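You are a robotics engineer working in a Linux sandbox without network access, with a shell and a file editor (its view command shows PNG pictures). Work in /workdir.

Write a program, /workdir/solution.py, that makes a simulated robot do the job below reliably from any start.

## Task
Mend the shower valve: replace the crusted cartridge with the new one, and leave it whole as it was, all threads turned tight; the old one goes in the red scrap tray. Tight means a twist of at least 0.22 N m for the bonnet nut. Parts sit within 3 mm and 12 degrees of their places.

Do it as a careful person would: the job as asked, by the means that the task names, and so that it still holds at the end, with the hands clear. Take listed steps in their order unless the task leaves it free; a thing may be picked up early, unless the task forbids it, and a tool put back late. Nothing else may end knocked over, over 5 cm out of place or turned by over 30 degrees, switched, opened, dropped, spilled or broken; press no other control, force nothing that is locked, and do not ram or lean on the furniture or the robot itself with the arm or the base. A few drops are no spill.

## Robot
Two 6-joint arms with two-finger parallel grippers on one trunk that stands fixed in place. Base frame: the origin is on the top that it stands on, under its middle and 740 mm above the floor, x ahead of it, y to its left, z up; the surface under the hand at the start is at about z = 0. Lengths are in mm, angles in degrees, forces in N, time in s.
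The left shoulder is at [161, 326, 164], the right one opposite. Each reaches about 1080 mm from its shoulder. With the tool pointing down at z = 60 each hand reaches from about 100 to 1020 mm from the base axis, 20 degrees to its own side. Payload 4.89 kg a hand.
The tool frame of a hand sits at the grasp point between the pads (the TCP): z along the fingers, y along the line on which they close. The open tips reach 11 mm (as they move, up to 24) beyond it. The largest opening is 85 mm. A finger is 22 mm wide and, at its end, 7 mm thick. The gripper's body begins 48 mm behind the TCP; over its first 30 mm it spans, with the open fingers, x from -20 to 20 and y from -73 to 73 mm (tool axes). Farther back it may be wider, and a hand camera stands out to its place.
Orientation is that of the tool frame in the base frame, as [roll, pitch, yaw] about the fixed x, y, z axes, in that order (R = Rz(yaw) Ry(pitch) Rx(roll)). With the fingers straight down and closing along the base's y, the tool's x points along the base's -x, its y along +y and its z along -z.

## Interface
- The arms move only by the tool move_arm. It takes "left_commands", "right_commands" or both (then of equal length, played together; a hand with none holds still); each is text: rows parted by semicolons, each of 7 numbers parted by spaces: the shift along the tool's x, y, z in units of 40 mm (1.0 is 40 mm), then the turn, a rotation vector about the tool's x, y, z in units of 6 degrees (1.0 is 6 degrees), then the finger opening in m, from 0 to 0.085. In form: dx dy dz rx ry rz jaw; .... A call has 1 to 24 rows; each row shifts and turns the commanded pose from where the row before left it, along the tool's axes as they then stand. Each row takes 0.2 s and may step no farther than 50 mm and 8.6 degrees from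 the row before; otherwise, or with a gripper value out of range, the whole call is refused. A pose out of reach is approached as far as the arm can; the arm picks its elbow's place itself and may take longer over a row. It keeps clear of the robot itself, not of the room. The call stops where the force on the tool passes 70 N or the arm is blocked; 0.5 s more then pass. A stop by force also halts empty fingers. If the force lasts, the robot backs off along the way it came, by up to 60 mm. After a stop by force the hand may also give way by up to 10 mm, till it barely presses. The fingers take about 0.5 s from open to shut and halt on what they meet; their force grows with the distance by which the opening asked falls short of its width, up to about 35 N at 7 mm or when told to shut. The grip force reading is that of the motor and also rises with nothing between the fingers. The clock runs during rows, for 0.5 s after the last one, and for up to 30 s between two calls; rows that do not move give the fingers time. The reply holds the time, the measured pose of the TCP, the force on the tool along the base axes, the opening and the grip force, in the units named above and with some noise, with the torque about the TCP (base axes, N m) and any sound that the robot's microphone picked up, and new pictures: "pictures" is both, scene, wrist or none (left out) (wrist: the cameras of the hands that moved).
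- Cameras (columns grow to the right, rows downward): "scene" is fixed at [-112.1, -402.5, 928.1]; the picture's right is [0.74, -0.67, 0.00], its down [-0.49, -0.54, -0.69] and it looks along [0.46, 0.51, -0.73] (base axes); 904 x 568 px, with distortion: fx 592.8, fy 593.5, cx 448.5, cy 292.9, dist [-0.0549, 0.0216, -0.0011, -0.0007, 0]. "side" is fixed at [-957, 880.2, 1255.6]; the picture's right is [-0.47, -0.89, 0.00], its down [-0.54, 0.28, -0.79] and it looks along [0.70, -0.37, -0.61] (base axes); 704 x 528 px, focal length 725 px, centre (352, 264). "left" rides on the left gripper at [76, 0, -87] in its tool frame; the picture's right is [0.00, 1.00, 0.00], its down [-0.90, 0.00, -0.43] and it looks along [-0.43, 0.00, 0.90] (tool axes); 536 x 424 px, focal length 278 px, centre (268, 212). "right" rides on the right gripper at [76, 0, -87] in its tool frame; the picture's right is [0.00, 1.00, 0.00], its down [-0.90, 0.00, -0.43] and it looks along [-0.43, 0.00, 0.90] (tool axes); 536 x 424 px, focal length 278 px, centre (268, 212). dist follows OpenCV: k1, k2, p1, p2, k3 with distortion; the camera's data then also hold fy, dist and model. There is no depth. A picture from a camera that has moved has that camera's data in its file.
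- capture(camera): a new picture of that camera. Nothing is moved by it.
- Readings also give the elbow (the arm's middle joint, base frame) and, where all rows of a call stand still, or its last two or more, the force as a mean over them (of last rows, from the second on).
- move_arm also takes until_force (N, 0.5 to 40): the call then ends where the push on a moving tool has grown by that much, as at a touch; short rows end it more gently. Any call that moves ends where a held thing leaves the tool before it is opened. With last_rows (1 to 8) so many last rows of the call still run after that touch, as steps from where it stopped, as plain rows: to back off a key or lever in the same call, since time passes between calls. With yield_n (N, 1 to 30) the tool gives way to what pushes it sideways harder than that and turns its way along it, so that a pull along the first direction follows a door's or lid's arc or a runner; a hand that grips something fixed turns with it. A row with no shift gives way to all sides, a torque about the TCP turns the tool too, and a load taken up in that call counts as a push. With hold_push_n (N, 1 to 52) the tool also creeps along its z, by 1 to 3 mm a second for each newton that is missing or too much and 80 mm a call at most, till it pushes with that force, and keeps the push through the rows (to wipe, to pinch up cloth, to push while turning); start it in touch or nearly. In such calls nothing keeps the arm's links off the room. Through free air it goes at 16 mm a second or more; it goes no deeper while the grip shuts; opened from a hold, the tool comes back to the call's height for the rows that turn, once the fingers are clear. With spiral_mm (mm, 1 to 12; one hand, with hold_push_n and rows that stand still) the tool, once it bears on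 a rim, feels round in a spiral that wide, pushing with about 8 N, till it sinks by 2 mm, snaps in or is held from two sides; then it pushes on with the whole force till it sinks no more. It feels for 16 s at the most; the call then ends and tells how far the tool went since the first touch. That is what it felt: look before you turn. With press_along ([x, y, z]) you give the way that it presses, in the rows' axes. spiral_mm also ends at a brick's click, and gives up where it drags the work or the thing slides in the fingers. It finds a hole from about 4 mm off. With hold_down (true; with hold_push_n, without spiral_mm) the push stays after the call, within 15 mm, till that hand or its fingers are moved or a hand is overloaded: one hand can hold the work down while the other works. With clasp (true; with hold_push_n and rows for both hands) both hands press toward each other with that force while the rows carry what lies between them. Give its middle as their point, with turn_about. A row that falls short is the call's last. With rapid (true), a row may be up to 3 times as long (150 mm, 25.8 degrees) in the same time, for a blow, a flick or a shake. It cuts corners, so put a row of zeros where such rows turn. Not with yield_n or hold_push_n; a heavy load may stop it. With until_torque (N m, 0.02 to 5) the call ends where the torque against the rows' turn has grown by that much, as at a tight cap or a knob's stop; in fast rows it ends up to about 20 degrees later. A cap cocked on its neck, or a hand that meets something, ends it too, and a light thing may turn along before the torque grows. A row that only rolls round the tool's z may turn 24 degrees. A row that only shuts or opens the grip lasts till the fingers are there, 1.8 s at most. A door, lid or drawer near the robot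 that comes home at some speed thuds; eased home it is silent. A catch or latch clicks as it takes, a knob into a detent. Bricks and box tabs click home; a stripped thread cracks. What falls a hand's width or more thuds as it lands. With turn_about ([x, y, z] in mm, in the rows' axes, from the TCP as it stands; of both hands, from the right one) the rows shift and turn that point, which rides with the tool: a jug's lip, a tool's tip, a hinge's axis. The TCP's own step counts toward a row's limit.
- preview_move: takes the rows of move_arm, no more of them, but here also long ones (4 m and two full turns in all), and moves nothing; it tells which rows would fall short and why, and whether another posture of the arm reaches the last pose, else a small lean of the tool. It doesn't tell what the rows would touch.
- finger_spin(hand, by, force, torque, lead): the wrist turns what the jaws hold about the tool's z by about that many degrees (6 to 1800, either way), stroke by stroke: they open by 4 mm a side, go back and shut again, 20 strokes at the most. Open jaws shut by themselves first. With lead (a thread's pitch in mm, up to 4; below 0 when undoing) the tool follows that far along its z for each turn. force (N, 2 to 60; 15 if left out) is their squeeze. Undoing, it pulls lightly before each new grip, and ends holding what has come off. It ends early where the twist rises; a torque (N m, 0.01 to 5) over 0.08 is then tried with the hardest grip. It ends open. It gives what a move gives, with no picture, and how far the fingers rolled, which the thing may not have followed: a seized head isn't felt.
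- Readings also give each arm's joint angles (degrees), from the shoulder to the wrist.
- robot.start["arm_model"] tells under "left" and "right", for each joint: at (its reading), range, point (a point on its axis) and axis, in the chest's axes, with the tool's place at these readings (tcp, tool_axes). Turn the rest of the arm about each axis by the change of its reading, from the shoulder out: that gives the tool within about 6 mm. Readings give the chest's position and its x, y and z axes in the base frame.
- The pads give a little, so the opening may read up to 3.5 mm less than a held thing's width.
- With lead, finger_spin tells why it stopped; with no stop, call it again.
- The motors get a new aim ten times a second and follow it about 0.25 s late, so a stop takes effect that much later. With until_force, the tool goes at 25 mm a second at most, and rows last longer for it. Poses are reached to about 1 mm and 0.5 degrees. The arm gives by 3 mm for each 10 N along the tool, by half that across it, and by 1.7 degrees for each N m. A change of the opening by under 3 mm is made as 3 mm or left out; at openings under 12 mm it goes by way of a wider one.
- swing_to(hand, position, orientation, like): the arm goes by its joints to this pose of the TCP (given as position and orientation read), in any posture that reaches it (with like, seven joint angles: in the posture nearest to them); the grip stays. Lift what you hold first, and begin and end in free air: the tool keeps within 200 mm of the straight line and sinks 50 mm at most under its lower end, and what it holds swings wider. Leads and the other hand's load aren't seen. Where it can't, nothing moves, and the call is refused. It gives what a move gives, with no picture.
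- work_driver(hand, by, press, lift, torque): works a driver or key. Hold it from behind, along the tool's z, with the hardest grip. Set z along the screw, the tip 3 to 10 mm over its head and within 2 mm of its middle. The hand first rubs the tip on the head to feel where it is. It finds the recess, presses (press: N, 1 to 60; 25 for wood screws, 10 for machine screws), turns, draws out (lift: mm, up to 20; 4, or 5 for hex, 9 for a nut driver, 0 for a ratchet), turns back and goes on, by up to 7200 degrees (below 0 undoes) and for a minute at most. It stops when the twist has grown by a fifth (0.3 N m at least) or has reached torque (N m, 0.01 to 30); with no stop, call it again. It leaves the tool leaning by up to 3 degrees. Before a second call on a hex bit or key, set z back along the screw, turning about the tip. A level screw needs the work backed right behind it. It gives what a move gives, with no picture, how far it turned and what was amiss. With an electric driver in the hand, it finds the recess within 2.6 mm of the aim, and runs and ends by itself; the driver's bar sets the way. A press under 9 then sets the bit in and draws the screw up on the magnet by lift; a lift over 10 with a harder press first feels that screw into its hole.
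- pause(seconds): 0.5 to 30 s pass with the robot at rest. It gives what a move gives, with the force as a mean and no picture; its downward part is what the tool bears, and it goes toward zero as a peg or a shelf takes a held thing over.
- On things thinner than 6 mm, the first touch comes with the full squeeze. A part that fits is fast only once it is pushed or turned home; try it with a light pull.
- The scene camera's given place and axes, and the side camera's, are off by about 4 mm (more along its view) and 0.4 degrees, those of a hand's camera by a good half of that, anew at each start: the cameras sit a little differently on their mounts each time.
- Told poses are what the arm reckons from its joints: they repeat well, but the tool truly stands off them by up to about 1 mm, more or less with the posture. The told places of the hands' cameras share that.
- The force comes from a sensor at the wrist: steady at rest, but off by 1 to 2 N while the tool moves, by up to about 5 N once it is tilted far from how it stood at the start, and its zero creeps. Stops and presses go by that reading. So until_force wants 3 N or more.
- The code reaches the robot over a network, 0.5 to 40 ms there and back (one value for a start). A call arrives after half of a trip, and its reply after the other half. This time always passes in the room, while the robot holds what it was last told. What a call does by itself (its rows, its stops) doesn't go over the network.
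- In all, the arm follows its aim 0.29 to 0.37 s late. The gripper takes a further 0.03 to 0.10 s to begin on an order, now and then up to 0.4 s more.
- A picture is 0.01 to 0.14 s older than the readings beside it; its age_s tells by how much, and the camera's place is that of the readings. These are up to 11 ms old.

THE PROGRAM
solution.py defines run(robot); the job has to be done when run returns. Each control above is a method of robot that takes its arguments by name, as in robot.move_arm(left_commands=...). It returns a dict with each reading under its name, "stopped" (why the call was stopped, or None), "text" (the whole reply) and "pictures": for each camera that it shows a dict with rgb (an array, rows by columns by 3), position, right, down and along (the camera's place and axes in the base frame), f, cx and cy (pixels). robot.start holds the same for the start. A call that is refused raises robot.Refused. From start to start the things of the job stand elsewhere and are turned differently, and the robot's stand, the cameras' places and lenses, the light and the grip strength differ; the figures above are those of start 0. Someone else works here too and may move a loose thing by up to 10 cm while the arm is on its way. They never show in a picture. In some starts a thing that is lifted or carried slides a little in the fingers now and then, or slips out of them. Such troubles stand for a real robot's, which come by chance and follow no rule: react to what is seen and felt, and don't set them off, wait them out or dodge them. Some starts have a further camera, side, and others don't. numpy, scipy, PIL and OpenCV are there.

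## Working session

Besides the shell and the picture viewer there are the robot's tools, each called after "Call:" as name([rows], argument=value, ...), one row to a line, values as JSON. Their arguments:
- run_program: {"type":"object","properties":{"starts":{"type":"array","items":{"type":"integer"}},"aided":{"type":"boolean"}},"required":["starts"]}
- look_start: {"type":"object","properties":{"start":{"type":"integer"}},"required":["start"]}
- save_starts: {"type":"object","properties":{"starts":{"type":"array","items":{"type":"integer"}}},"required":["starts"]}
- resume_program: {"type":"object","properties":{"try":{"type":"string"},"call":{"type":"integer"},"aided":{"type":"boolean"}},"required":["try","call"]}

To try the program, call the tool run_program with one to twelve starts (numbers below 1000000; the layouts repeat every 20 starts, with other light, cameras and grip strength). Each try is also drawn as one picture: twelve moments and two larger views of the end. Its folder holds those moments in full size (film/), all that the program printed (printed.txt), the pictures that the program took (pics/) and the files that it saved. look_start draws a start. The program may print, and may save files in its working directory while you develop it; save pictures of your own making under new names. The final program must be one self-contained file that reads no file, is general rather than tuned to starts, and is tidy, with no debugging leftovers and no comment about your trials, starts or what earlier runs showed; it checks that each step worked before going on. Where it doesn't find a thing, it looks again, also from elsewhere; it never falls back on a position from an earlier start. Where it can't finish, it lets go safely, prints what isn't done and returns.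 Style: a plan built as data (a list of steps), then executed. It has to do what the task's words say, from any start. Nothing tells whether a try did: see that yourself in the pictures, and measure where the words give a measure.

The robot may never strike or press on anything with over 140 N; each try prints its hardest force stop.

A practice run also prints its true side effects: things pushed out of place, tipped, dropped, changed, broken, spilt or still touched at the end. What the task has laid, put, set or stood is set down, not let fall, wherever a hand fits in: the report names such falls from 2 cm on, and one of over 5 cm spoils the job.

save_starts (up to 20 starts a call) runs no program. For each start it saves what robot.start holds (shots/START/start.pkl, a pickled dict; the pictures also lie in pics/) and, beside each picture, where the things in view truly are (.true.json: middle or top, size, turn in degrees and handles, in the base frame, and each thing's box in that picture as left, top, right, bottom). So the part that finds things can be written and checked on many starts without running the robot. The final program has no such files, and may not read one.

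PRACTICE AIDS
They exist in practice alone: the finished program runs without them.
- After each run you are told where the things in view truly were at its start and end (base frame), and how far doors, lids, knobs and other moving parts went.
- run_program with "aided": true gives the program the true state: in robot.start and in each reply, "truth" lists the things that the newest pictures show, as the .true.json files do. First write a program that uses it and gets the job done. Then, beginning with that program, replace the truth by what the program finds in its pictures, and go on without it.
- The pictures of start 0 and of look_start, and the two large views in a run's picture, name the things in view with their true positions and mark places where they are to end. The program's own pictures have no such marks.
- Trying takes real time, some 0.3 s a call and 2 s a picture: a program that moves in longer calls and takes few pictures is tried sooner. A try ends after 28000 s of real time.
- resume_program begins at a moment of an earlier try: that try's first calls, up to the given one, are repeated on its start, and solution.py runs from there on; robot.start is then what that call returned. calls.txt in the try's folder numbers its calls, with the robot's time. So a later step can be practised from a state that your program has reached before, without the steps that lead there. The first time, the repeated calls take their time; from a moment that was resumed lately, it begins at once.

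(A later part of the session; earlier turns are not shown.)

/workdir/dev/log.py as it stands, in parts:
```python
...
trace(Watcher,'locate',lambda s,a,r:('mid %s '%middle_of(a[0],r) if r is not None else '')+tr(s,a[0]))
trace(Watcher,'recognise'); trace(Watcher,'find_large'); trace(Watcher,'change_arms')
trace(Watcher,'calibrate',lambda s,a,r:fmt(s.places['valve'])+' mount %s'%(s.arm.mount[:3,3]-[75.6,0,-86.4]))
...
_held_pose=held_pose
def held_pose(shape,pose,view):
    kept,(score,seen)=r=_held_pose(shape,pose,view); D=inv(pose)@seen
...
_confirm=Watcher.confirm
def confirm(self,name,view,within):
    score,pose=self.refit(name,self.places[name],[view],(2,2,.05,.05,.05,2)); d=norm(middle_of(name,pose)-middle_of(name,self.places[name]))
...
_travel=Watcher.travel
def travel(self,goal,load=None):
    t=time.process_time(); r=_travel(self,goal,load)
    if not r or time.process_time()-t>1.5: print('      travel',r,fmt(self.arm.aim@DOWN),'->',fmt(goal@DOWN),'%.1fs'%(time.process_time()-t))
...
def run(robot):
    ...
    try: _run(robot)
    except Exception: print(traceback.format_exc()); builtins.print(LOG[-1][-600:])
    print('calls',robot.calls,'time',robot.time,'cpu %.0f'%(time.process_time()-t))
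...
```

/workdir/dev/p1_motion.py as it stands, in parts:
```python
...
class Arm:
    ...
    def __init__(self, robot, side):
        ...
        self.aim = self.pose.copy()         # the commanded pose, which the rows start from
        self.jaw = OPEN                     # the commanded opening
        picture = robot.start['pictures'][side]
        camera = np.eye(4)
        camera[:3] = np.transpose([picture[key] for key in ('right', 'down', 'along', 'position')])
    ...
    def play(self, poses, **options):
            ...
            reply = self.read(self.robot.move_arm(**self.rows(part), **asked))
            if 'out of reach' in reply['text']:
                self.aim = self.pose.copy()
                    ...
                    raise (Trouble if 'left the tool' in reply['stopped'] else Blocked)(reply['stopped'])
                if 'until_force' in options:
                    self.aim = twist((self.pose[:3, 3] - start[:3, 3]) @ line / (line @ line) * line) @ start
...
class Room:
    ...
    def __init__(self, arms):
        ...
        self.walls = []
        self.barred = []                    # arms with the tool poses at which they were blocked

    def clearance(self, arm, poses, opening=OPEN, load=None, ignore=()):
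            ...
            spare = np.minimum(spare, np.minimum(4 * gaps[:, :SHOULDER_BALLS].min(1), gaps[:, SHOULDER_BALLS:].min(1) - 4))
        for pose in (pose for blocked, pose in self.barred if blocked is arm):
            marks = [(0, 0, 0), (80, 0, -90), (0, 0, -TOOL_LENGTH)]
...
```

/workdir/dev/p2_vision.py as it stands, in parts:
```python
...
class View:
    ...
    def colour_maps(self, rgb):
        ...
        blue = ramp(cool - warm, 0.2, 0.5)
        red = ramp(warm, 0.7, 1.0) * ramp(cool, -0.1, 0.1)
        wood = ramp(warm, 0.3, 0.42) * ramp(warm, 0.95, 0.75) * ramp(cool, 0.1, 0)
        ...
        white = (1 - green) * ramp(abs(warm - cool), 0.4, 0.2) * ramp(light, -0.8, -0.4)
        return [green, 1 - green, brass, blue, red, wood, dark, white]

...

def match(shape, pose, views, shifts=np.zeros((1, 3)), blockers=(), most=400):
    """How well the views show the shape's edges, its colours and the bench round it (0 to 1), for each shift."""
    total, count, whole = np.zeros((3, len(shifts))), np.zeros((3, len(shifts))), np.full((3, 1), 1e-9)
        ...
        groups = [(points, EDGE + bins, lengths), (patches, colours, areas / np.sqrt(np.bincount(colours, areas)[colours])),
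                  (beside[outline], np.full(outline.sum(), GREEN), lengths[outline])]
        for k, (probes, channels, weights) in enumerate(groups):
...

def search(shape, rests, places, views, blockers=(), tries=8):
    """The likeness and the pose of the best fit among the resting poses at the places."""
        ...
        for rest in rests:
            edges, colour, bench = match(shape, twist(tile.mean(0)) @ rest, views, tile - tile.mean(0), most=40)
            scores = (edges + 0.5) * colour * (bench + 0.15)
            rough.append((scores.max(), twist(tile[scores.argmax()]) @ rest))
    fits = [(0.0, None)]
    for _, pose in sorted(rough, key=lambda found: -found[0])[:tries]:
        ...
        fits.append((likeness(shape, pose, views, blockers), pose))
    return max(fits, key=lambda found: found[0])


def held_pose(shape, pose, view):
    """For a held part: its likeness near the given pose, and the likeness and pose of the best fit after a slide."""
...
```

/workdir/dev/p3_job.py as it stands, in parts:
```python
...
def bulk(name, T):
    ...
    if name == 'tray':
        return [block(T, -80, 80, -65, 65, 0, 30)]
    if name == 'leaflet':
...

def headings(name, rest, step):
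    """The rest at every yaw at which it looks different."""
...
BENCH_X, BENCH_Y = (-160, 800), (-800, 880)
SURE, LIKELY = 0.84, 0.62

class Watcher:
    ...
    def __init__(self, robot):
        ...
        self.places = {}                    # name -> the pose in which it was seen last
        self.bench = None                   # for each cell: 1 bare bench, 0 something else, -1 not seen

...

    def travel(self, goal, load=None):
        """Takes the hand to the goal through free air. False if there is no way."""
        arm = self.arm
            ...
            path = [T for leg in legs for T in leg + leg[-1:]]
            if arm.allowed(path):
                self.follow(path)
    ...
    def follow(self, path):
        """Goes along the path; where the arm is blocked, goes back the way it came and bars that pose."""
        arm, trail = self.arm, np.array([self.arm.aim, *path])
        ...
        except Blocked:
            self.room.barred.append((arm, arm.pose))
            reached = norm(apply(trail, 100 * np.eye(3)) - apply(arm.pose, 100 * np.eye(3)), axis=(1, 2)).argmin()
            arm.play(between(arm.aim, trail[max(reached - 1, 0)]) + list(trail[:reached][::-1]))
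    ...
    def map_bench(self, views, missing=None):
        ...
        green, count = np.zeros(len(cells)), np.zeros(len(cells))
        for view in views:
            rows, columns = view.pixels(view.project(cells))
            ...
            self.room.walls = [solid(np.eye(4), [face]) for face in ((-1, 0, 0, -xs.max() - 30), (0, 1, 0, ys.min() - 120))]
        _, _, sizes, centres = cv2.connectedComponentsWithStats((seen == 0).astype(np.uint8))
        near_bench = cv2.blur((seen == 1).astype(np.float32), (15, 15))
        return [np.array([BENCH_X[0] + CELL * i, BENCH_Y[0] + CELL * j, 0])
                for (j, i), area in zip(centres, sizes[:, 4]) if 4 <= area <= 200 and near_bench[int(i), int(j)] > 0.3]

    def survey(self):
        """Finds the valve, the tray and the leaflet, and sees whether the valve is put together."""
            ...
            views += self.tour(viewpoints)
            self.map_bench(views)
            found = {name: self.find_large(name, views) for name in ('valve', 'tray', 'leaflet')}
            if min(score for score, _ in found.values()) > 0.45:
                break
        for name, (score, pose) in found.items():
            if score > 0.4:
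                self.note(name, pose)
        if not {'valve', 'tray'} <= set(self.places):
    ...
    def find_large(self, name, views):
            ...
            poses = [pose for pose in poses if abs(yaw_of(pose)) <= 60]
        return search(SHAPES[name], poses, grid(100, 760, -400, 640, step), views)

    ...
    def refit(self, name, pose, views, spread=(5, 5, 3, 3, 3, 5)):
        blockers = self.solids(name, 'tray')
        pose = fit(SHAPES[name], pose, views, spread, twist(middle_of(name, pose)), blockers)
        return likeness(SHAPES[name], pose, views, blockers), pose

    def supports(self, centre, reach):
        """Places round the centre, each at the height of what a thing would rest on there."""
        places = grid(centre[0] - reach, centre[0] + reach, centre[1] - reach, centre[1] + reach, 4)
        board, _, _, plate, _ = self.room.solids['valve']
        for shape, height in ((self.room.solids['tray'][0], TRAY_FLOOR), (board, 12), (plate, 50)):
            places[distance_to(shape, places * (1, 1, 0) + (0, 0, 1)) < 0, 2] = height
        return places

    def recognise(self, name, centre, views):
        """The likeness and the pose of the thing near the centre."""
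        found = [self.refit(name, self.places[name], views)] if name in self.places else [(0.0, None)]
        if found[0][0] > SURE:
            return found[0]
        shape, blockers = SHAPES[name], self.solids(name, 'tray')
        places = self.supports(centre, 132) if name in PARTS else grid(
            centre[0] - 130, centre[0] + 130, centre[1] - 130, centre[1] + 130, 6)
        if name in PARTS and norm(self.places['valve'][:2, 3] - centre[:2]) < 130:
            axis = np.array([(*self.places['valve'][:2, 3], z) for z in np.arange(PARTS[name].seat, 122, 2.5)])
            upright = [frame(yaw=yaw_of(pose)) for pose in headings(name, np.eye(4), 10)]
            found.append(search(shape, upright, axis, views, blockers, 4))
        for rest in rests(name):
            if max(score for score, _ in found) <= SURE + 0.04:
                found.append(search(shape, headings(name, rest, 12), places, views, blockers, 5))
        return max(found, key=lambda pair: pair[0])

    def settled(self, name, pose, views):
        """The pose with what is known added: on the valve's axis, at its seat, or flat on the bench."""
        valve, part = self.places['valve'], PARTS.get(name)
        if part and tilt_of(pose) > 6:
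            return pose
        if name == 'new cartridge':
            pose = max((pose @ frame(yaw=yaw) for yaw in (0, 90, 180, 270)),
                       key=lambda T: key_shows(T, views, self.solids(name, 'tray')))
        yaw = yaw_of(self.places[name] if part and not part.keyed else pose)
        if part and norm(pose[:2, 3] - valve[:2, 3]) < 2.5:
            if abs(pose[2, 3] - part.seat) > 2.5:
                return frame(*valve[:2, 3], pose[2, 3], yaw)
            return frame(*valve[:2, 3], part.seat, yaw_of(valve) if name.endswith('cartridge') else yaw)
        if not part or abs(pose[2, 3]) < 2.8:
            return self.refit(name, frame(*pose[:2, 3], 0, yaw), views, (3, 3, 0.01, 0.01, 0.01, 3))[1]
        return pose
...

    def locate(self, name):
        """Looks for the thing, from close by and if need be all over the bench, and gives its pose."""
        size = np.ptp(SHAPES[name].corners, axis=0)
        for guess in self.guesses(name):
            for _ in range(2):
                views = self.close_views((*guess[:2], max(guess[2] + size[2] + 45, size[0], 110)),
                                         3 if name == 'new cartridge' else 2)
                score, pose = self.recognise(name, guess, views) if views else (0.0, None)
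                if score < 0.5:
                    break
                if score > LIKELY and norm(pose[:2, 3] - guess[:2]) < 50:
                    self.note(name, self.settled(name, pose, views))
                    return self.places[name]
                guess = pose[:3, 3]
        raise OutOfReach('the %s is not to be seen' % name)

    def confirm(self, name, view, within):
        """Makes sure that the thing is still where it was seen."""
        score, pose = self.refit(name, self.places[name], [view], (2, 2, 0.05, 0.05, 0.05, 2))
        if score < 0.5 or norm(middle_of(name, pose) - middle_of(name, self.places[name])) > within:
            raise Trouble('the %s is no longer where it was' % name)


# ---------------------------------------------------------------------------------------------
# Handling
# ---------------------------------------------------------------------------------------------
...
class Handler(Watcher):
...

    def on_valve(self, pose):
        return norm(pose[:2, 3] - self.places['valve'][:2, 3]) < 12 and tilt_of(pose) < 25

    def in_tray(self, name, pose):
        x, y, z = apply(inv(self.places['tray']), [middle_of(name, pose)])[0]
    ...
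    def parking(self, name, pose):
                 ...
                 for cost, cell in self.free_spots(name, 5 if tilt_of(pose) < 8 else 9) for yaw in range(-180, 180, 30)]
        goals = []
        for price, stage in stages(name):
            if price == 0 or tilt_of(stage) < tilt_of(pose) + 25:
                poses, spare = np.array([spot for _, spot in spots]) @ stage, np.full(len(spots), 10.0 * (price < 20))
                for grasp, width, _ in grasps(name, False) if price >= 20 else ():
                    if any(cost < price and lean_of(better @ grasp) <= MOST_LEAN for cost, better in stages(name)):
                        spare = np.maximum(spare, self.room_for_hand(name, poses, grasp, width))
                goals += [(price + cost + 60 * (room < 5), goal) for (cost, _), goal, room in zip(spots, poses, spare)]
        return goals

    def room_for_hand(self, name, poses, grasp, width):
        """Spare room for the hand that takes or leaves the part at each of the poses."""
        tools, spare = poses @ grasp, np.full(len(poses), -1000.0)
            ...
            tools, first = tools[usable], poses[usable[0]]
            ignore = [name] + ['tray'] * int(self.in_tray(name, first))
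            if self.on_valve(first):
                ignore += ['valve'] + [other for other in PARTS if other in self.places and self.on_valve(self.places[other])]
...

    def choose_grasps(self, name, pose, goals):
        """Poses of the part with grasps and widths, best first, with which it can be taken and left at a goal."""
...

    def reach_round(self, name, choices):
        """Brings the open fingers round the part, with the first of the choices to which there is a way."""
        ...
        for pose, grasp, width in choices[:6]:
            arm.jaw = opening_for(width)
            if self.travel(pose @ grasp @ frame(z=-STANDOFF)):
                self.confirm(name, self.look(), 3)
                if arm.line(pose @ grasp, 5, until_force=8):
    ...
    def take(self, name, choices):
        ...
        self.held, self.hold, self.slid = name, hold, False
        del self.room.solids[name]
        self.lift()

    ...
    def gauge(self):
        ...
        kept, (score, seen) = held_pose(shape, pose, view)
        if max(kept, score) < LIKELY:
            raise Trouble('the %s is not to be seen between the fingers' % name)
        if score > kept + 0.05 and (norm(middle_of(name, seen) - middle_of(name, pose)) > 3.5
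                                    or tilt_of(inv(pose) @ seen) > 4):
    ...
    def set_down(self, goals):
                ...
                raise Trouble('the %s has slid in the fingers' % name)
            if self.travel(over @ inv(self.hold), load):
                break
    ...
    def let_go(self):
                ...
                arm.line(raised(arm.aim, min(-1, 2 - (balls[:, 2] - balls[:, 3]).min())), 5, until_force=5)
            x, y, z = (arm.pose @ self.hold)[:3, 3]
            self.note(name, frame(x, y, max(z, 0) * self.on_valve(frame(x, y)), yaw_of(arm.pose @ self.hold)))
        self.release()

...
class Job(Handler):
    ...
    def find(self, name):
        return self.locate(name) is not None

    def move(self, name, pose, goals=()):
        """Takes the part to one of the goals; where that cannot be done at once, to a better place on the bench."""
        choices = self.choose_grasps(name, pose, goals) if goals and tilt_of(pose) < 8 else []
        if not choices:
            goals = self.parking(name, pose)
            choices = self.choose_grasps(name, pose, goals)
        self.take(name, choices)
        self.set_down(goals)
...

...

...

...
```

```bash
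cd /workdir && python3 - <<'EOF'
exec(open('/workdir/dev/ed.py').read())
# barred poses live with the arm
sub(P1,"""        self.jaw = OPEN                     # the commanded opening
""","""        self.jaw = OPEN                     # the commanded opening
        self.barred = []                    # tool poses at which it was blocked
""")
sub(P1,"""        self.barred = []                    # arms with the tool poses at which they were blocked
""","")
sub(P1,"        for pose in (pose for blocked, pose in self.barred if blocked is arm):","        for pose in arm.barred:")
cut(P1,"            if 'out of reach' in reply['text']:","                if 'until_force' in options:","""            reason = 'the arm fell short' if 'out of reach' in reply['text'] else reply['stopped']
            if reason:
                line, start, self.aim = part[-1][:3, 3] - self.aim[:3, 3], self.aim, self.pose.copy()
                if 'left the tool' in reason:
                    raise Trouble(reason)
                if 'asked' not in reason:
                    self.barred.append(self.pose)
                    raise Blocked(reason)
""")
sub(P3,"            self.room.barred.append((arm, arm.pose))\n","")
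sub(P3,"goes back the way it came and bars that pose.","goes back the way it came.")
sub(P3,'''    def travel(self, goal, load=None):
        """Takes the hand to the goal through free air. False if there is no way."""''','''    def travel(self, goal, load=None, onward=()):
        """Takes the hand to the goal through free air. False if there is no way there, or on to the further poses."""''')
sub(P3,"            if arm.allowed(path):","            if arm.allowed(path) and (not onward or arm.allowed(path + list(onward))):")
sub(P3,"            if self.travel(pose @ grasp @ frame(z=-STANDOFF)):","            if self.travel(pose @ grasp @ frame(z=-STANDOFF), onward=[pose @ grasp]):")
sub(P3,"            if self.travel(over @ inv(self.hold), load):","            if self.travel(over @ inv(self.hold), load, [raised(goal, -6) @ inv(self.hold)]):")
# colours
sub(P2,"return [green, 1 - green, brass,","return [green, (1 - green) * (1 - brass), brass,")
# search gives all fits
cut(P2,"def search(","    for view in views:",'''def search(shape, rests, places, views, blockers=(), tries=8, play=0.5):
    """Likenesses and poses of the best fits among the resting poses at the places; play lets them rise and tilt."""
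''')
cut(P2,"    fits = [(0.0, None)]","def held_pose",'''    fits = []
    for _, pose in sorted(rough, key=lambda found: -found[0])[:tries]:
        pivot = twist(apply(pose, [shape.middle])[0])
        pose = fit(shape, pose, views, (10, 10, play, play, play, 10), pivot, blockers, (8, 5, 3, 2))
        fits.append((likeness(shape, pose, views, blockers), pose))
    return fits


def best(fits):
    return max(fits, key=lambda found: found[0], default=(0.0, None))


''')
sub(P2,"max(fits, key=lambda found: found[0])\n\n\ndef key_shows","best(fits)\n\n\ndef key_shows")
sub(P3,"        return search(SHAPES[name], poses, grid(100, 760, -400, 640, step), views)","        return best(search(SHAPES[name], poses, grid(100, 760, -400, 640, step), views))")
sub(P3,"        return [block(T, -80, 80, -65, 65, 0, 30)]","""        rims = [(73, 80, -65, 65), (-80, -73, -65, 65), (-80, 80, 58, 65), (-80, 80, -65, -58)]
        return [block(T, -80, 80, -65, 65, 0, TRAY_FLOOR - 3)] + [block(T, *rim, 0, 30) for rim in rims]""")
sub(P3,"""def headings(""",'''def leanings(name):
    """Ways in which the part can lean on something else."""
    turns = [rolled(0, tilt, 135) for tilt in (25, 50, 70, 110, 135, 155)[:4 if name.endswith('cartridge') else None]]
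    if name == 'handle':
        turns = [rolled(roll, pitch) for roll, pitch in itertools.product(range(0, 360, 45), (-25, 5, 35))]
    return [SHAPES[name].resting(turn) for turn in turns]


def headings(''')
cut(P3,"    def supports(","    def settled(",'''    def supports(self, centre, reach):
        """Places round the centre, at each height on which a thing could rest there."""
        cells = grid(centre[0] - reach, centre[0] + reach, centre[1] - reach, centre[1] + reach, 4)
        (tray, *_), (board, _, _, plate, _) = self.room.solids['tray'], self.room.solids['valve']
        tray, board, plate = ((cells @ normals.T - offsets)[:, normals[:, 2] == 0].max(1) for normals, offsets in (tray, board, plate))
        levels = [(0, (tray > 0) & (board > -10)), (TRAY_FLOOR, tray < 0), (12, (board < 10) & (plate > 0)), (50, plate < 10)]
        return np.vstack([cells[there] + (0, 0, height) for height, there in levels])

    def vacant(self, name, pose):
        """Whether the part could be at the pose: not within another thing, unless nested on the valve."""
        others = self.solids(name)
        return self.on_valve(pose) or min(distance_to(shape, middle_of(name, pose)) for shape in others) > 8

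    def on_valve(self, pose):
        return norm(pose[:2, 3] - self.places['valve'][:2, 3]) < 12 and tilt_of(pose) < 25 and pose[2, 3] > 25

    def fits(self, name, centre, views):
        """Lists of likenesses and poses of the thing near the centre, for the likeliest kinds of pose first."""
        shape, blockers, valve = SHAPES[name], self.solids(name), self.places['valve']
        if name in self.places:
            yield [self.refit(name, self.places[name], views)]
        if name not in PARTS:
            places = grid(centre[0] - 130, centre[0] + 130, centre[1] - 130, centre[1] + 130, 6)
            yield search(shape, headings(name, np.eye(4), 12), places, views, blockers, 5)
            return
        if norm(valve[:2, 3] - centre[:2]) < 130:
            axis = np.array([(*valve[:2, 3], z) for z in np.arange(PARTS[name].seat, 122, 2.5)])
            yield search(shape, headings(name, np.eye(4), 10), axis, views, blockers, 4)
        places = self.supports(centre, 132)
        for rest in rests(name):
            fits = search(shape, headings(name, rest, 12), places, views, blockers, 5)
            yield fits + [self.refit(name, pose, views, (5, 5, 8, 12, 12, 8)) for score, pose in fits if 0.4 < score < SURE]
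        places = places[np.min([distance_to(thing, places + (0, 0, 8)) for thing in blockers], 0) < 40]
        for rest in leanings(name) if len(places) else ():
            yield search(shape, headings(name, rest, 20), places, views, blockers, 3, 10)

    def recognise(self, name, centre, views):
        """The likeness and the pose of the thing near the centre."""
        found = []
        for fits in self.fits(name, centre, views):
            found += [(score - 0.03 * self.awry(name, pose), pose) for score, pose in fits if self.vacant(name, pose)]
            if best(found)[0] > SURE:
                break
        return best(found)

    @staticmethod
    def awry(name, pose):
        """Whether the pose is none of those in which the thing rests by itself."""
        return min(abs(tilt_of(pose) - tilt_of(rest)) for rest in rests(name)) > 4

''')
cut(P3,"    def locate(","    def confirm(",'''    def locate(self, name):
        """Looks for the thing, from close by and if need be all over the bench, and gives its pose."""
        size, doubtful = np.ptp(SHAPES[name].corners, axis=0), []
        for guess in self.guesses(name):
            for _ in range(2):
                views = self.close_views((*guess[:2], max(guess[2] + size[2] + 45, size[0], 110)),
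                                         3 if name == 'new cartridge' else 2)
                score, pose = self.recognise(name, guess, views) if views else (0.0, None)
                if score < 0.55:
                    break
                if norm(pose[:2, 3] - guess[:2]) < 50:
                    expected = name in self.places and name not in self.fallen and norm(pose[:3, 3] - self.places[name][:3, 3]) < 12
                    if score > (LIKELY if expected or name not in PARTS else CLEAR):
                        self.note(name, self.settled(name, pose, views))
                        return self.places[name]
                    doubtful.append((score, self.settled(name, pose, views)))
                    break
                guess = pose[:3, 3]
        score, pose = best(doubtful)
        if score < LIKELY + 0.06:
            raise OutOfReach('the %s is not to be seen' % name)
        self.note(name, pose)
        return pose

''')
sub(P3,"SURE, LIKELY = 0.84, 0.62","SURE, CLEAR, LIKELY = 0.84, 0.76, 0.6      # likenesses")
sub(P3,"""        self.bench = None   ""","""        self.fallen = set()                 # parts that left the fingers and have not been taken up since
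        self.bench = None   """)
sub(P3,'''    def on_valve(self, pose):
        return norm(pose[:2, 3] - self.places['valve'][:2, 3]) < 12 and tilt_of(pose) < 25

''','')
sub(P3,"        blockers = self.solids(name, 'tray')\n        pose = fit(","        blockers = self.solids(name)\n        pose = fit(")
sub(P3,"self.solids(name, 'tray')))","self.solids(name)))")
sub(P3,"            ignore = [name] + ['tray'] * int(self.in_tray(name, first))\n","            ignore = [name]\n")
cut(P3,"        goals = []\n        for price, stage in stages(name):","    def room_for_hand(",'''        goals = []
        for price, stage in stages(name):
            if price == 0 or tilt_of(stage) < tilt_of(pose) + 25:
                poses, spare = np.array([spot for _, spot in spots]) @ stage, np.full(len(spots), 10.0 * (price < 20))
                better = [goal for goal in goals if tilt_of(goal[1]) < tilt_of(stage) - 25]
                for grasp, width, _ in grasps(name, False) if price >= 20 else ():
                    if lean_of(stage @ grasp) <= MOST_LEAN and self.merits(name, better, grasp, width).max() > -price - 20:
                        spare = np.maximum(spare, self.room_for_hand(name, poses, grasp, width))
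                goals += [(price + cost + 100 * (room < 6), goal) for (cost, _), goal, room in zip(spots, poses, spare)]
        return goals

''')
cut(P3,"    def choose_grasps(","    def reach_round(",'''    def choose_grasps(self, name, pose, goals, upright=True):
        """Poses of the part with grasps and widths, best first, with which it can be taken and left at a goal."""
        poses, options = alike(name, pose, upright), []
        for grasp, width, cost in grasps(name, upright):
            spare = np.minimum(self.room_for_hand(name, poses, grasp, width), 20)
            merit = self.merits(name, goals, grasp, width, spare.max()).max() if spare.max() > 0 else -np.inf
            for start, room in zip(poses, spare):
                if room > 0 and merit > -np.inf:
                    turn = abs(wrap(yaw_of(start @ grasp) - yaw_of(self.arm.aim)))
                    options.append((cost + (lean_of(start @ grasp) / 20) ** 2 + turn / 200 + (spare.max() - room) / 2 - merit,
                                    start, grasp, width))
        return [option[1:] for option in sorted(options, key=lambda option: option[0])]

''')
sub(P3,"""            arm.jaw = opening_for(width)
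            if self.travel(pose""","""            arm.jaw, within = opening_for(width), 3 if tilt_of(pose) < 8 else 6
            if self.travel(pose""")
s=open(P3).read(); s=s.replace("self.confirm(name, self.look(), 3)","self.confirm(name, self.look(), within)"); open(P3,'w').write(s)
sub(P3,"""        del self.room.solids[name]
        self.lift()""","""        self.fallen.discard(name)
        del self.room.solids[name]
        self.lift()""")
sub(P3,"""        if max(kept, score) < LIKELY:
            raise Trouble('the %s is not to be seen between the fingers' % name)
        if score > kept""","""        if max(kept, score) < LIKELY:
            self.slid = True
        elif score > kept""")
sub(P3,"""            x, y, z = (arm.pose @ self.hold)[:3, 3]
""","""            x, y, z = (arm.pose @ self.hold)[:3, 3]
            self.fallen.add(name)
""")
sub(P3,"self.on_valve(frame(x, y)), yaw_of","self.on_valve(frame(x, y, z)), yaw_of")
cut(P3,"    def move(self","    def tighten(",'''    def move(self, name, pose, goals=()):
        """Takes the part to one of the goals; where that cannot be done at once, to a better place on the bench."""
        if goals and all(self.merits(name, goals, grasp, width).max() == -np.inf for grasp, width, _ in grasps(name, True)):
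            raise OutOfReach('the place for the %s is out of reach' % name)
        stands = tilt_of(pose) < (25 if self.on_valve(pose) else 8)
        choices = self.choose_grasps(name, pose, goals) if goals and tilt_of(pose) < 8 else []
        if not choices:
            goals = self.parking(name, pose)
            choices = (stands and self.choose_grasps(name, pose, goals)) or self.choose_grasps(name, pose, goals, False)
        self.take(name, choices)
        self.set_down(goals)
        return False

    def take_off(self, name):
        pose = self.locate(name)
        return (tilt_of(pose) < 5 and pose[2, 3] < 2) or self.move(name, pose)

    def scrap(self, name):
        tray, pose = self.locate('tray'), self.locate(name)
        if self.in_tray(name, pose):
            if name not in self.fallen:
                return True
            self.fallen.discard(name)
        return self.move(name, pose, [(np.hypot(x, y) / 8, tray @ frame(x, y, TRAY_FLOOR, yaw))
                                      for x in (-40, -20, 0, 20, 40) for y in (-25, 0, 25) for yaw in range(0, 360, 30)])

    def put_on(self, name):
        part, pose = PARTS[name], self.locate(name)
        seat = raised(self.places['valve'], part.seat + part.proud)
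        if not self.on_valve(pose):
            return self.move(name, pose, [(abs(yaw) / 10, seat @ frame(yaw=yaw))
                                          for yaw in ([0] if part.keyed else range(-180, 180, 30))])
        askew = tilt_of(pose) > 6 or (part.keyed and abs(yaw_of(inv(seat) @ pose)) > 9)
        if askew or pose[2, 3] > seat[2, 3] + 3 or name in self.fallen:
            return self.move(name, pose)
        if name == 'nut':
            self.tighten(pose)
        return abs(self.press(name, pose) - part.seat) < 2.5 or self.move(name, self.locate(name))

''')
sub(P3,"""                for (j, i), area in zip(centres, sizes[:, 4]) if 4 <= area <= 200 and near_bench[int(i), int(j)] > 0.3]""",
"""                for (j, i), area in zip(centres, sizes[:, 4]) if 4 <= area <= 200 and near_bench[int(i), int(j)] > 0.3]""")
cut(P3,"        _, _, sizes, centres = cv2.connected","    def survey(",'''        _, _, sizes, centres = cv2.connectedComponentsWithStats((seen == 0).astype(np.uint8))
        bare, other = (cv2.blur((seen == value).astype(np.float32), (19, 19)) for value in (1, 0))
        return [np.array([BENCH_X[0] + CELL * i, BENCH_Y[0] + CELL * j, 0]) for (j, i), area in zip(centres, sizes[:, 4])
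                if 4 <= area <= 200 and bare[int(i), int(j)] > max(0.2, 1.3 * other[int(i), int(j)] - area / 361)]

''')
sub(P3,"""        self.map_bench(views)
        return True
""","""        self.strays = self.map_bench(views)
        return True
""")
sub(P3,"""        self.bench = None   ""","""        self.strays = []                    # places of the small things that lay about at first
        self.bench = None   """)
sub(P3,"""        return self.locate(name) is not None
""",'''        """Finds the part among the things that lie about; the others are kept clear of from then on."""
        place = self.locate(name)[:3, 3]
        self.room.solids['strays'] = [drum(twist(stray), 28, 0, 35) for stray in self.strays if norm(stray - place) > 110]
        return True
''')
sub('dev/log.py',"def travel(self,goal,load=None):\n    t=time.process_time(); r=_travel(self,goal,load)","def travel(self,goal,load=None,onward=()):\n    t=time.process_time(); r=_travel(self,goal,load,onward)")
sub('dev/log.py',"trace(Watcher,'recognise');","trace(Watcher,'recognise',lambda s,a,r:'v%d'%s.robot.n);")
EOF
dev/build.sh spy log chaos c1
cat > dev/t16.py <<'EOF'
exec(open('/workdir/dev/h2.py').read())
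run='runs/025_start3'
J,L,R=offjob(run)
V=frame(260,-60); J.note('valve',V); J.note('tray',frame(183,205,0,-15))
for nums in ((52,53),(83,84)):
    vs=[mk(L,R,d) for d in pics(run,*nums)]
    t=time.time(); s,T=J.recognise('old cartridge',np.array([195,247,0.]),vs); print(s,middle_of('old cartridge',T),tilt_of(T),time.time()-t)
sheet([draw(v,[('old cartridge',T)],1) for v in vs])
EOF
python3 dev/t16.py
```

```text
0.5434756944017349 [ 68.55 333.07  39.75] 51.059257489117876 5.9905900955200195
0.5118308730293486 [ 75.66 339.38  31.74] 71.7676585783386 6.369783401489258
```

View /workdir/dev/a.png

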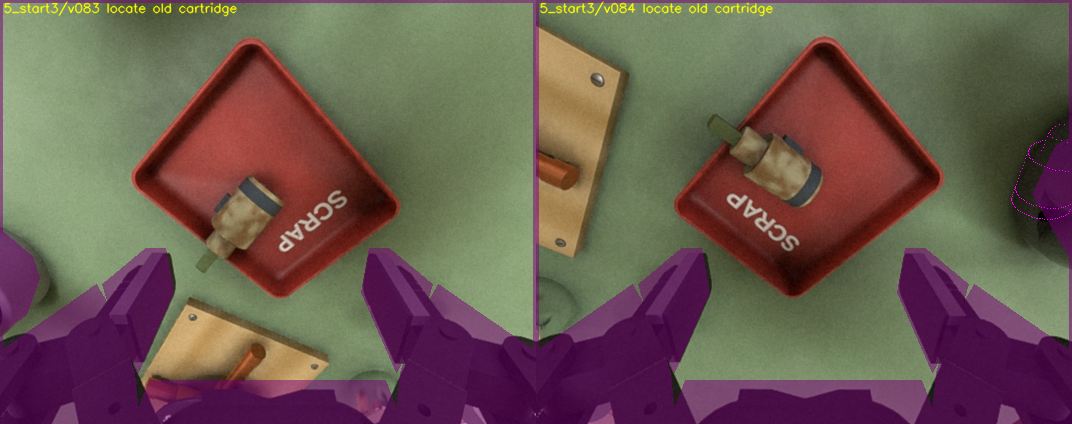

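```bash
cd /workdir && cat > dev/t17.py <<'EOF'
exec(open('/workdir/dev/h2.py').read())
ims=[]
for run,n in (('runs/025_start3',84),('runs/025_start1',82),('runs/025_start4',22),('runs/025_start5',92)):
    J,L,R=offjob(run); v=mk(L,R,pics(run,n)[0]); m=v.maps
    ims+=[v.d['bgr'][:300,60:480],(np.dstack([m[BRASS],m[GREEN],m[RED]])*255).astype(np.uint8)[:300,60:480],(np.dstack([m[WHITE],m[DARK],m[WOOD]])*255).astype(np.uint8)[:300,60:480]]
sheet(ims,cols=3,s=.9)
EOF
python3 dev/t17.py
```

```text
(no output)
```

View /workdir/dev/a.png

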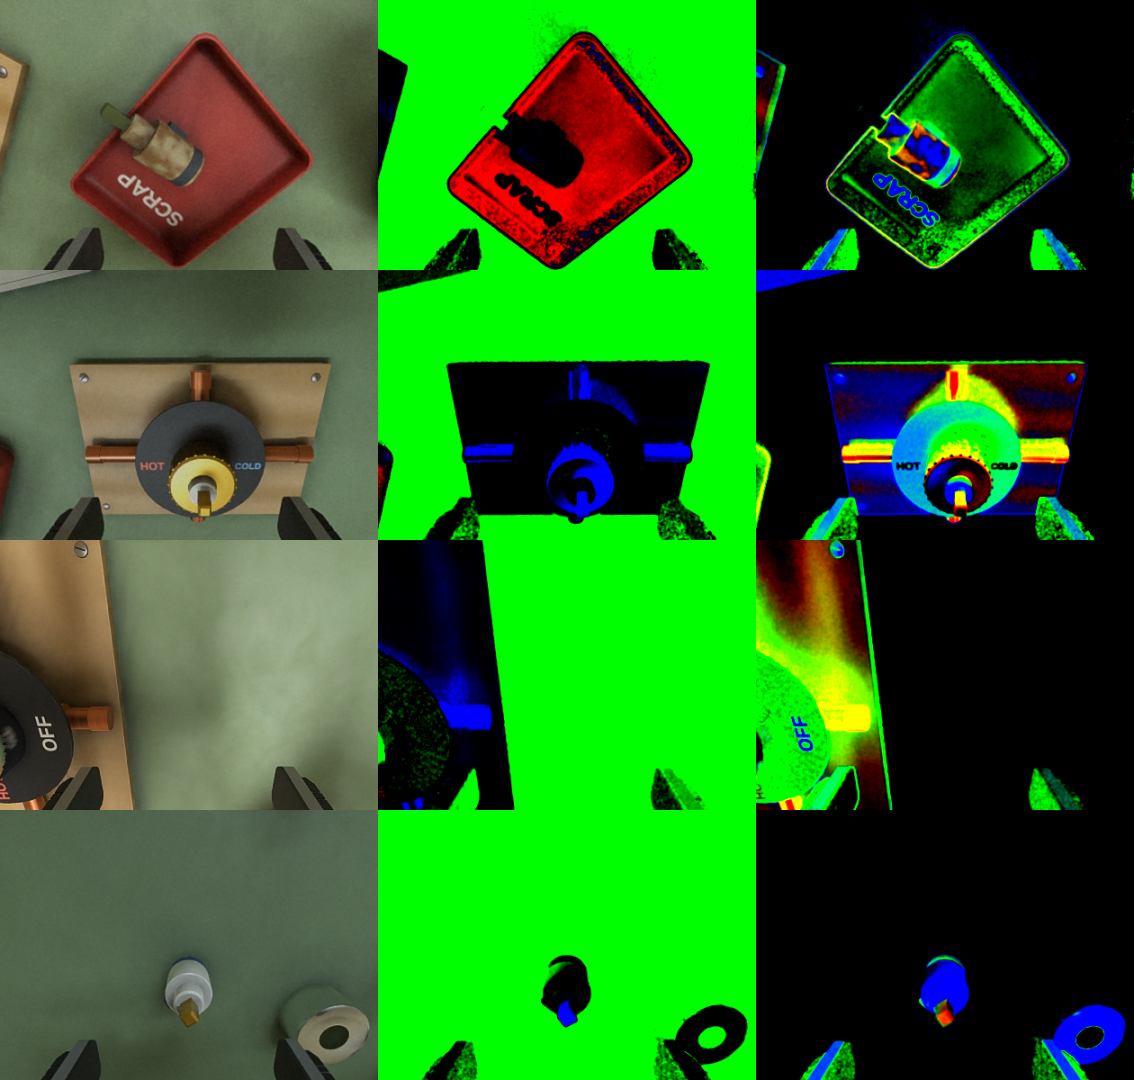

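```bash
cd /workdir && python3 - <<'EOF'
exec(open('/workdir/dev/ed.py').read())
sub(P2,"red = ramp(warm, 0.7, 1.0) * ramp(cool, -0.1, 0.1)","red = ramp(warm, 0.55, 0.8) * ramp(cool, -0.1, 0.1)")
sub(P2,"return [green, (1 - green) * (1 - brass), brass,","return [green, (1 - green) * (1 - brass) * (1 - red), brass,")
sub(P2,"def match(shape, pose, views, shifts=np.zeros((1, 3)), blockers=(), most=400):\n    \"\"\"How well the views show the shape's edges, its colours and the bench round it",
       "def match(shape, pose, views, shifts=np.zeros((1, 3)), blockers=(), most=400, ground=GREEN):\n    \"\"\"How well the views show the shape's edges, its colours and the ground round it")
sub(P2,"np.full(outline.sum(), GREEN)","np.full(outline.sum(), ground)")
sub(P2,"tries=8, play=0.5):","tries=8, play=0.5, ground=GREEN):")
sub(P2,"""            edges, colour, bench = match(shape, twist(tile.mean(0)) @ rest, views, tile - tile.mean(0), most=40)
            scores = (edges + 0.5) * colour * (bench + 0.15)
""","""            edges, colour, around = match(shape, twist(tile.mean(0)) @ rest, views, tile - tile.mean(0), (), 40, max(ground, 0))
            scores = colour * (edges ** 2 if ground == ANY else (edges + 0.5) * (around + 0.15))
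""")
cut(P3,"    def supports(","    def vacant(",'''    def supports(self, centre, reach):
        """For each height at which a thing could rest near the centre: the places, and the colour there."""
        cells = grid(centre[0] - reach, centre[0] + reach, centre[1] - reach, centre[1] + reach, 4)
        (tray, *_), (board, _, _, plate, _) = self.room.solids['tray'], self.room.solids['valve']
        tray, board, plate = ((cells @ normals.T - offsets)[:, normals[:, 2] == 0].max(1) for normals, offsets in (tray, board, plate))
        levels = [(0, (tray > 0) & (board > -10), GREEN), (TRAY_FLOOR, tray < 0, RED),
                  (12, (board < 10) & (plate > 0), ANY), (50, plate < 10, ANY)]
        return [(cells[there] + (0, 0, height), ground) for height, there, ground in levels if there.any()]

''')
cut(P3,"        places = self.supports(centre, 132)","    def recognise(",'''        levels = self.supports(centre, 132)
        for (places, ground), rest in itertools.product(levels, rests(name)):
            fits = search(shape, headings(name, rest, 12), places, views, blockers, 5, ground=ground)
            yield fits + [self.refit(name, pose, views, (5, 5, 8, 12, 12, 8)) for score, pose in fits if 0.4 < score < SURE]
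        for (places, ground), rest in itertools.product(levels, leanings(name)):
            near = np.min([distance_to(thing, places + (0, 0, 20)) for thing in blockers], 0) < 40
            yield search(shape, headings(name, rest, 20), places[near], views, blockers, 3, 10, ground)

''')
open('dev/log.py','a').write('''
_recog=Watcher.recognise
def recognise(self,name,centre,views):
    r=_recog(self,name,centre,views); n=self.robot.n
    if name in PARTS: pickle.dump(dict(name=name,centre=centre,nums=list(range(n-len(views)+1,n+1)),places=dict(self.places),solids=dict(self.room.solids),side=self.arm.side,mount=self.arm.mount,idle=self.idle.aim,truth=self.robot.truth.get(TN[name]),result=r,fallen=name in self.fallen),open('case%03d.pkl'%n,'wb'))
    return r
Watcher.recognise=recognise
''')
EOF
python3 dev/t16.py; dev/build.sh spy log chaos c1
```

```text
0.8483852300822082 [172.04 168.56  25.81] 76.99143474041641 4.360348463058472
0.8258749069598824 [172.74 168.5   27.16] 79.12938688091283 9.388855457305908
```

Call:
run_program(starts=[1,3,4,6,7,8,10,11], aided=true)

```text
start 1: the program ran to its end; ended at 81 s after 49 calls; force stops 0; side effects: none; picture: runs/026_start1/film.png
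truly, at the start (base frame, mm): new cartridge middle [259.0, -267.0, 41.0], turned 6.0 degrees; lever handle middle [282.0, -10.0, 113.0], turned -90.0 degrees; trim sleeve middle [310.0, -10.0, 72.0], turned -90.0 degrees; red scrap tray top [263.0, 282.0, 4.0], turned -117.0 degrees; leaflet middle [555.0, 126.0, 133.0], turned -80.0 degrees; green coil middle [510.0, 530.0, 14.0], turned -173.0 degrees
truly, at the end (base frame, mm): new cartridge middle [259.0, -267.0, 41.0], turned 6.0 degrees; lever handle middle [282.0, -10.0, 113.0], turned -90.0 degrees; trim sleeve middle [310.0, -10.0, 72.0], turned -90.0 degrees; red scrap tray top [263.0, 282.0, 4.0], turned -117.0 degrees
, board, plate))
    ^^^^^^^^^^^^^^^^^^
  File "solution.py", line 992, in <genexpr>
    tray, board, plate = ((cells @ normals.T - offsets)[:, normals[:, 2] == 0].max(1) for normals, offsets in (tray, board, plate))
                          ~~~~~~~~~~~~~~~~~~~~~~~~~~~~~~~~~~~~~~~~~~~~~~~~~~~~~~~~^^^
    return umr_maximum(a, axis, None, out, keepdims, initial, where)
ValueError: zero-size array to reduction operation maximum which has no identity

Traceback (most recent call last):
  File "solution.py", line 1587, in run
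    t | calls 49 time 80.7 cpu 10 | troubles 0

start 3: the program ran to its end; ended at 83 s after 49 calls; force stops 0; side effects: none; picture: runs/026_start3/film.png
truly, at the start (base frame, mm): new cartridge middle [341.0, -224.0, 41.0], turned -160.0 degrees; lever handle middle [232.0, -60.0, 113.0], turned -90.0 degrees; trim sleeve middle [260.0, -60.0, 72.0], turned -90.0 degrees; red scrap tray top [183.0, 205.0, 4.0], turned -105.0 degrees; leaflet middle [585.0, -44.0, 133.0], turned -97.0 degrees
truly, at the end (base frame, mm): new cartridge middle [341.0, -224.0, 41.0], turned -160.0 degrees; lever handle middle [232.0, -60.0, 113.0], turned -90.0 degrees; trim sleeve middle [260.0, -60.0, 72.0], turned -90.0 degrees; red scrap tray top [183.0, 205.0, 4.0], turned -105.0 degrees; leaflet middle [585.0, -44.0, 133.0], turned -97.0 degrees
, board, plate))
    ^^^^^^^^^^^^^^^^^^
  File "solution.py", line 992, in <genexpr>
    tray, board, plate = ((cells @ normals.T - offsets)[:, normals[:, 2] == 0].max(1) for normals, offsets in (tray, board, plate))
                          ~~~~~~~~~~~~~~~~~~~~~~~~~~~~~~~~~~~~~~~~~~~~~~~~~~~~~~~~^^^
    return umr_maximum(a, axis, None, out, keepdims, initial, where)
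ValueError: zero-size array to reduction operation maximum which has no identity

Traceback (most recent call last):
  File "solution.py", line 1587, in run
    t | calls 49 time 82.6 cpu 10 | troubles 0

start 4: the program ran to its end; ended at 78 s after 49 calls; force stops 0; side effects: none; picture: runs/026_start4/film.png
truly, at the start (base frame, mm): new cartridge middle [324.0, -23.0, 41.0], turned 62.0 degrees; lever handle middle [282.0, 190.0, 113.0], turned -90.0 degrees; trim sleeve middle [310.0, 190.0, 72.0], turned -90.0 degrees; red scrap tray top [329.0, 474.0, 4.0], turned -103.0 degrees; leaflet middle [525.0, 131.0, 133.0], turned -101.0 degrees; green coil middle [510.0, 730.0, 14.0], turned -173.0 degrees; scrap tray middle [329.0, 474.0, 15.0], turned -103.0 degrees
truly, at the end (base frame, mm): new cartridge middle [324.0, -23.0, 41.0], turned 62.0 degrees; lever handle middle [282.0, 190.0, 113.0], turned -90.0 degrees; trim sleeve middle [310.0, 190.0, 72.0], turned -90.0 degrees; red scrap tray top [329.0, 474.0, 4.0], turned -103.0 degrees; leaflet middle [525.0, 131.0, 133.0], turned -101.0 degrees
, board, plate))
    ^^^^^^^^^^^^^^^^^^
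  File "solution.py", line 992, in <genexpr>
    tray, board, plate = ((cells @ normals.T - offsets)[:, normals[:, 2] == 0].max(1) for normals, offsets in (tray, board, plate))
                          ~~~~~~~~~~~~~~~~~~~~~~~~~~~~~~~~~~~~~~~~~~~~~~~~~~~~~~~~^^^
    return umr_maximum(a, axis, None, out, keepdims, initial, where)
ValueError: zero-size array to reduction operation maximum which has no identity

Traceback (most recent call last):
  File "solution.py", line 1587, in run
    t | calls 49 time 77.8 cpu 10 | troubles 0

start 6: the program ran to its end; ended at 82 s after 50 calls; force stops 0; side effects: none; picture: runs/026_start6/film.png
truly, at the start (base frame, mm): new cartridge middle [213.0, -90.0, 41.0], turned -89.0 degrees; lever handle middle [282.0, 90.0, 113.0], turned -90.0 degrees; trim sleeve middle [310.0, 90.0, 72.0], turned -90.0 degrees; red scrap tray top [227.0, 349.0, 4.0], turned -114.0 degrees; leaflet middle [616.0, 54.0, 133.0], turned -99.0 degrees; green coil middle [510.0, 630.0, 14.0], turned -173.0 degrees
truly, at the end (base frame, mm): new cartridge middle [213.0, -90.0, 41.0], turned -89.0 degrees; lever handle middle [282.0, 90.0, 113.0], turned -90.0 degrees; trim sleeve middle [310.0, 90.0, 72.0], turned -90.0 degrees; red scrap tray top [227.0, 349.0, 4.0], turned -114.0 degrees; leaflet middle [616.0, 54.0, 133.0], turned -99.0 degrees
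, board, plate))
    ^^^^^^^^^^^^^^^^^^
  File "solution.py", line 992, in <genexpr>
    tray, board, plate = ((cells @ normals.T - offsets)[:, normals[:, 2] == 0].max(1) for normals, offsets in (tray, board, plate))
                          ~~~~~~~~~~~~~~~~~~~~~~~~~~~~~~~~~~~~~~~~~~~~~~~~~~~~~~~~^^^
    return umr_maximum(a, axis, None, out, keepdims, initial, where)
ValueError: zero-size array to reduction operation maximum which has no identity

Traceback (most recent call last):
  File "solution.py", line 1587, in run
    t | calls 50 time 82.5 cpu 10 | troubles 0

start 7: the program ran to its end; ended at 84 s after 49 calls; force stops 0; side effects: none; picture: runs/026_start7/film.png
truly, at the start (base frame, mm): new cartridge middle [184.0, -289.0, 41.0], turned -1.0 degrees; lever handle middle [282.0, -10.0, 113.0], turned -90.0 degrees; trim sleeve middle [310.0, -10.0, 72.0], turned -90.0 degrees; red scrap tray top [279.0, 267.0, 4.0], turned -110.0 degrees; leaflet middle [569.0, 38.0, 133.0], turned -82.0 degrees; green coil middle [510.0, 531.0, 14.0], turned -173.0 degrees
truly, at the end (base frame, mm): new cartridge middle [184.0, -289.0, 41.0], turned -1.0 degrees; lever handle middle [282.0, -10.0, 113.0], turned -90.0 degrees; trim sleeve middle [310.0, -10.0, 72.0], turned -90.0 degrees; red scrap tray top [279.0, 267.0, 4.0], turned -110.0 degrees
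, board, plate))
    ^^^^^^^^^^^^^^^^^^
  File "solution.py", line 992, in <genexpr>
    tray, board, plate = ((cells @ normals.T - offsets)[:, normals[:, 2] == 0].max(1) for normals, offsets in (tray, board, plate))
                          ~~~~~~~~~~~~~~~~~~~~~~~~~~~~~~~~~~~~~~~~~~~~~~~~~~~~~~~~^^^
    return umr_maximum(a, axis, None, out, keepdims, initial, where)
ValueError: zero-size array to reduction operation maximum which has no identity

Traceback (most recent call last):
  File "solution.py", line 1587, in run
    t | calls 49 time 83.5 cpu 10 | troubles 0

start 8: the program ran to its end; ended at 79 s after 49 calls; force stops 0; side effects: none; picture: runs/026_start8/film.png
truly, at the start (base frame, mm): new cartridge middle [280.0, -104.0, 41.0], turned -131.0 degrees; lever handle middle [282.0, 140.0, 113.0], turned -90.0 degrees; trim sleeve middle [310.0, 140.0, 72.0], turned -90.0 degrees; red scrap tray top [254.0, 418.0, 4.0], turned -98.0 degrees; scrap tray middle [254.0, 418.0, 15.0], turned -98.0 degrees; green coil middle [510.0, 680.0, 14.0], turned -173.0 degrees; leaflet middle [586.0, 234.0, 133.0], turned -106.0 degrees
truly, at the end (base frame, mm): new cartridge middle [280.0, -104.0, 41.0], turned -131.0 degrees; lever handle middle [282.0, 140.0, 113.0], turned -90.0 degrees; trim sleeve middle [310.0, 140.0, 72.0], turned -90.0 degrees; red scrap tray top [254.0, 418.0, 4.0], turned -98.0 degrees
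, board, plate))
    ^^^^^^^^^^^^^^^^^^
  File "solution.py", line 992, in <genexpr>
    tray, board, plate = ((cells @ normals.T - offsets)[:, normals[:, 2] == 0].max(1) for normals, offsets in (tray, board, plate))
                          ~~~~~~~~~~~~~~~~~~~~~~~~~~~~~~~~~~~~~~~~~~~~~~~~~~~~~~~~^^^
    return umr_maximum(a, axis, None, out, keepdims, initial, where)
ValueError: zero-size array to reduction operation maximum which has no identity

Traceback (most recent call last):
  File "solution.py", line 1587, in run
    t | calls 49 time 79.2 cpu 10 | troubles 0

start 10: the program ran to its end; ended at 85 s after 50 calls; force stops 0; side effects: none; picture: runs/026_start10/film.png
truly, at the start (base frame, mm): new cartridge middle [286.0, -90.0, 41.0], turned 103.0 degrees; lever handle middle [232.0, 140.0, 113.0], turned -90.0 degrees; trim sleeve middle [260.0, 140.0, 72.0], turned -90.0 degrees; red scrap tray top [315.0, 432.0, 4.0], turned -113.0 degrees; leaflet middle [545.0, 50.0, 133.0], turned -81.0 degrees; green coil middle [460.0, 680.0, 14.0], turned -173.0 degrees; scrap tray middle [315.0, 432.0, 15.0], turned -113.0 degrees
truly, at the end (base frame, mm): new cartridge middle [286.0, -90.0, 41.0], turned 103.0 degrees; lever handle middle [232.0, 140.0, 113.0], turned -90.0 degrees; trim sleeve middle [260.0, 140.0, 72.0], turned -90.0 degrees; red scrap tray top [315.0, 432.0, 4.0], turned -113.0 degrees; leaflet middle [545.0, 50.0, 133.0], turned -81.0 degrees
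, board, plate))
    ^^^^^^^^^^^^^^^^^^
  File "solution.py", line 992, in <genexpr>
    tray, board, plate = ((cells @ normals.T - offsets)[:, normals[:, 2] == 0].max(1) for normals, offsets in (tray, board, plate))
                          ~~~~~~~~~~~~~~~~~~~~~~~~~~~~~~~~~~~~~~~~~~~~~~~~~~~~~~~~^^^
    return umr_maximum(a, axis, None, out, keepdims, initial, where)
ValueError: zero-size array to reduction operation maximum which has no identity

Traceback (most recent call last):
  File "solution.py", line 1587, in run
    t | calls 50 time 84.9 cpu 10 | troubles 0

start 11: the program ran to its end; ended at 79 s after 49 calls; force stops 0; side effects: none; picture: runs/026_start11/film.png
truly, at the start (base frame, mm): new cartridge middle [317.0, -188.0, 41.0], turned 99.0 degrees; lever handle middle [282.0, 40.0, 113.0], turned -90.0 degrees; trim sleeve middle [310.0, 40.0, 72.0], turned -90.0 degrees; red scrap tray top [258.0, 350.0, 4.0], turned -122.0 degrees; leaflet middle [561.0, -45.0, 133.0], turned -108.0 degrees; green coil middle [510.0, 580.0, 14.0], turned -173.0 degrees
truly, at the end (base frame, mm): new cartridge middle [317.0, -188.0, 41.0], turned 99.0 degrees; lever handle middle [282.0, 40.0, 113.0], turned -90.0 degrees; trim sleeve middle [310.0, 40.0, 72.0], turned -90.0 degrees; red scrap tray top [258.0, 350.0, 4.0], turned -122.0 degrees; leaflet middle [561.0, -45.0, 133.0], turned -108.0 degrees
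, board, plate))
    ^^^^^^^^^^^^^^^^^^
  File "solution.py", line 992, in <genexpr>
    tray, board, plate = ((cells @ normals.T - offsets)[:, normals[:, 2] == 0].max(1) for normals, offsets in (tray, board, plate))
                          ~~~~~~~~~~~~~~~~~~~~~~~~~~~~~~~~~~~~~~~~~~~~~~~~~~~~~~~~^^^
    return umr_maximum(a, axis, None, out, keepdims, initial, where)
ValueError: zero-size array to reduction operation maximum which has no identity

Traceback (most recent call last):
  File "solution.py", line 1587, in run
    t | calls 49 time 79.5 cpu 10 | troubles 0
```

```bash
cd /workdir && python3 dev/sum.py 026 | grep -v -E "thud|CHAOS plan|: the held thing left the tool$|^   calls" | uniq -c
```

```text
      1 == 026_start1
      1    ValueError: zero-size array to reduction operation maximum which has no identity
      1 == 026_start10
      1    ValueError: zero-size array to reduction operation maximum which has no identity
      1 == 026_start11
      1    ValueError: zero-size array to reduction operation maximum which has no identity
      1 == 026_start3
      1    ValueError: zero-size array to reduction operation maximum which has no identity
      1 == 026_start4
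      1    ValueError: zero-size array to reduction operation maximum which has no identity
      1 == 026_start6
      1    ValueError: zero-size array to reduction operation maximum which has no identity
      1 == 026_start7
      1    ValueError: zero-size array to reduction operation maximum which has no identity
      1 == 026_start8
      1    ValueError: zero-size array to reduction operation maximum which has no identity
```

```bash
cd /workdir && python3 - <<'EOF'
exec(open('/workdir/dev/ed.py').read())
sub(P3,"[:, normals[:, 2] == 0].max(1)","[:, abs(normals[:, 2]) < 0.5].max(1)")
sub(P3,"""            if score > 0.4:
                self.note(name, pose)""","""            if score > 0.4:
                self.note(name, frame(*pose[:2, 3], 0, yaw_of(pose)))""")
sub('dev/log.py',"builtins.print(LOG[-1][-600:])","builtins.print(LOG[-1][-150:])")
EOF
dev/build.sh spy log chaos c1
```

```text
(no output)
```

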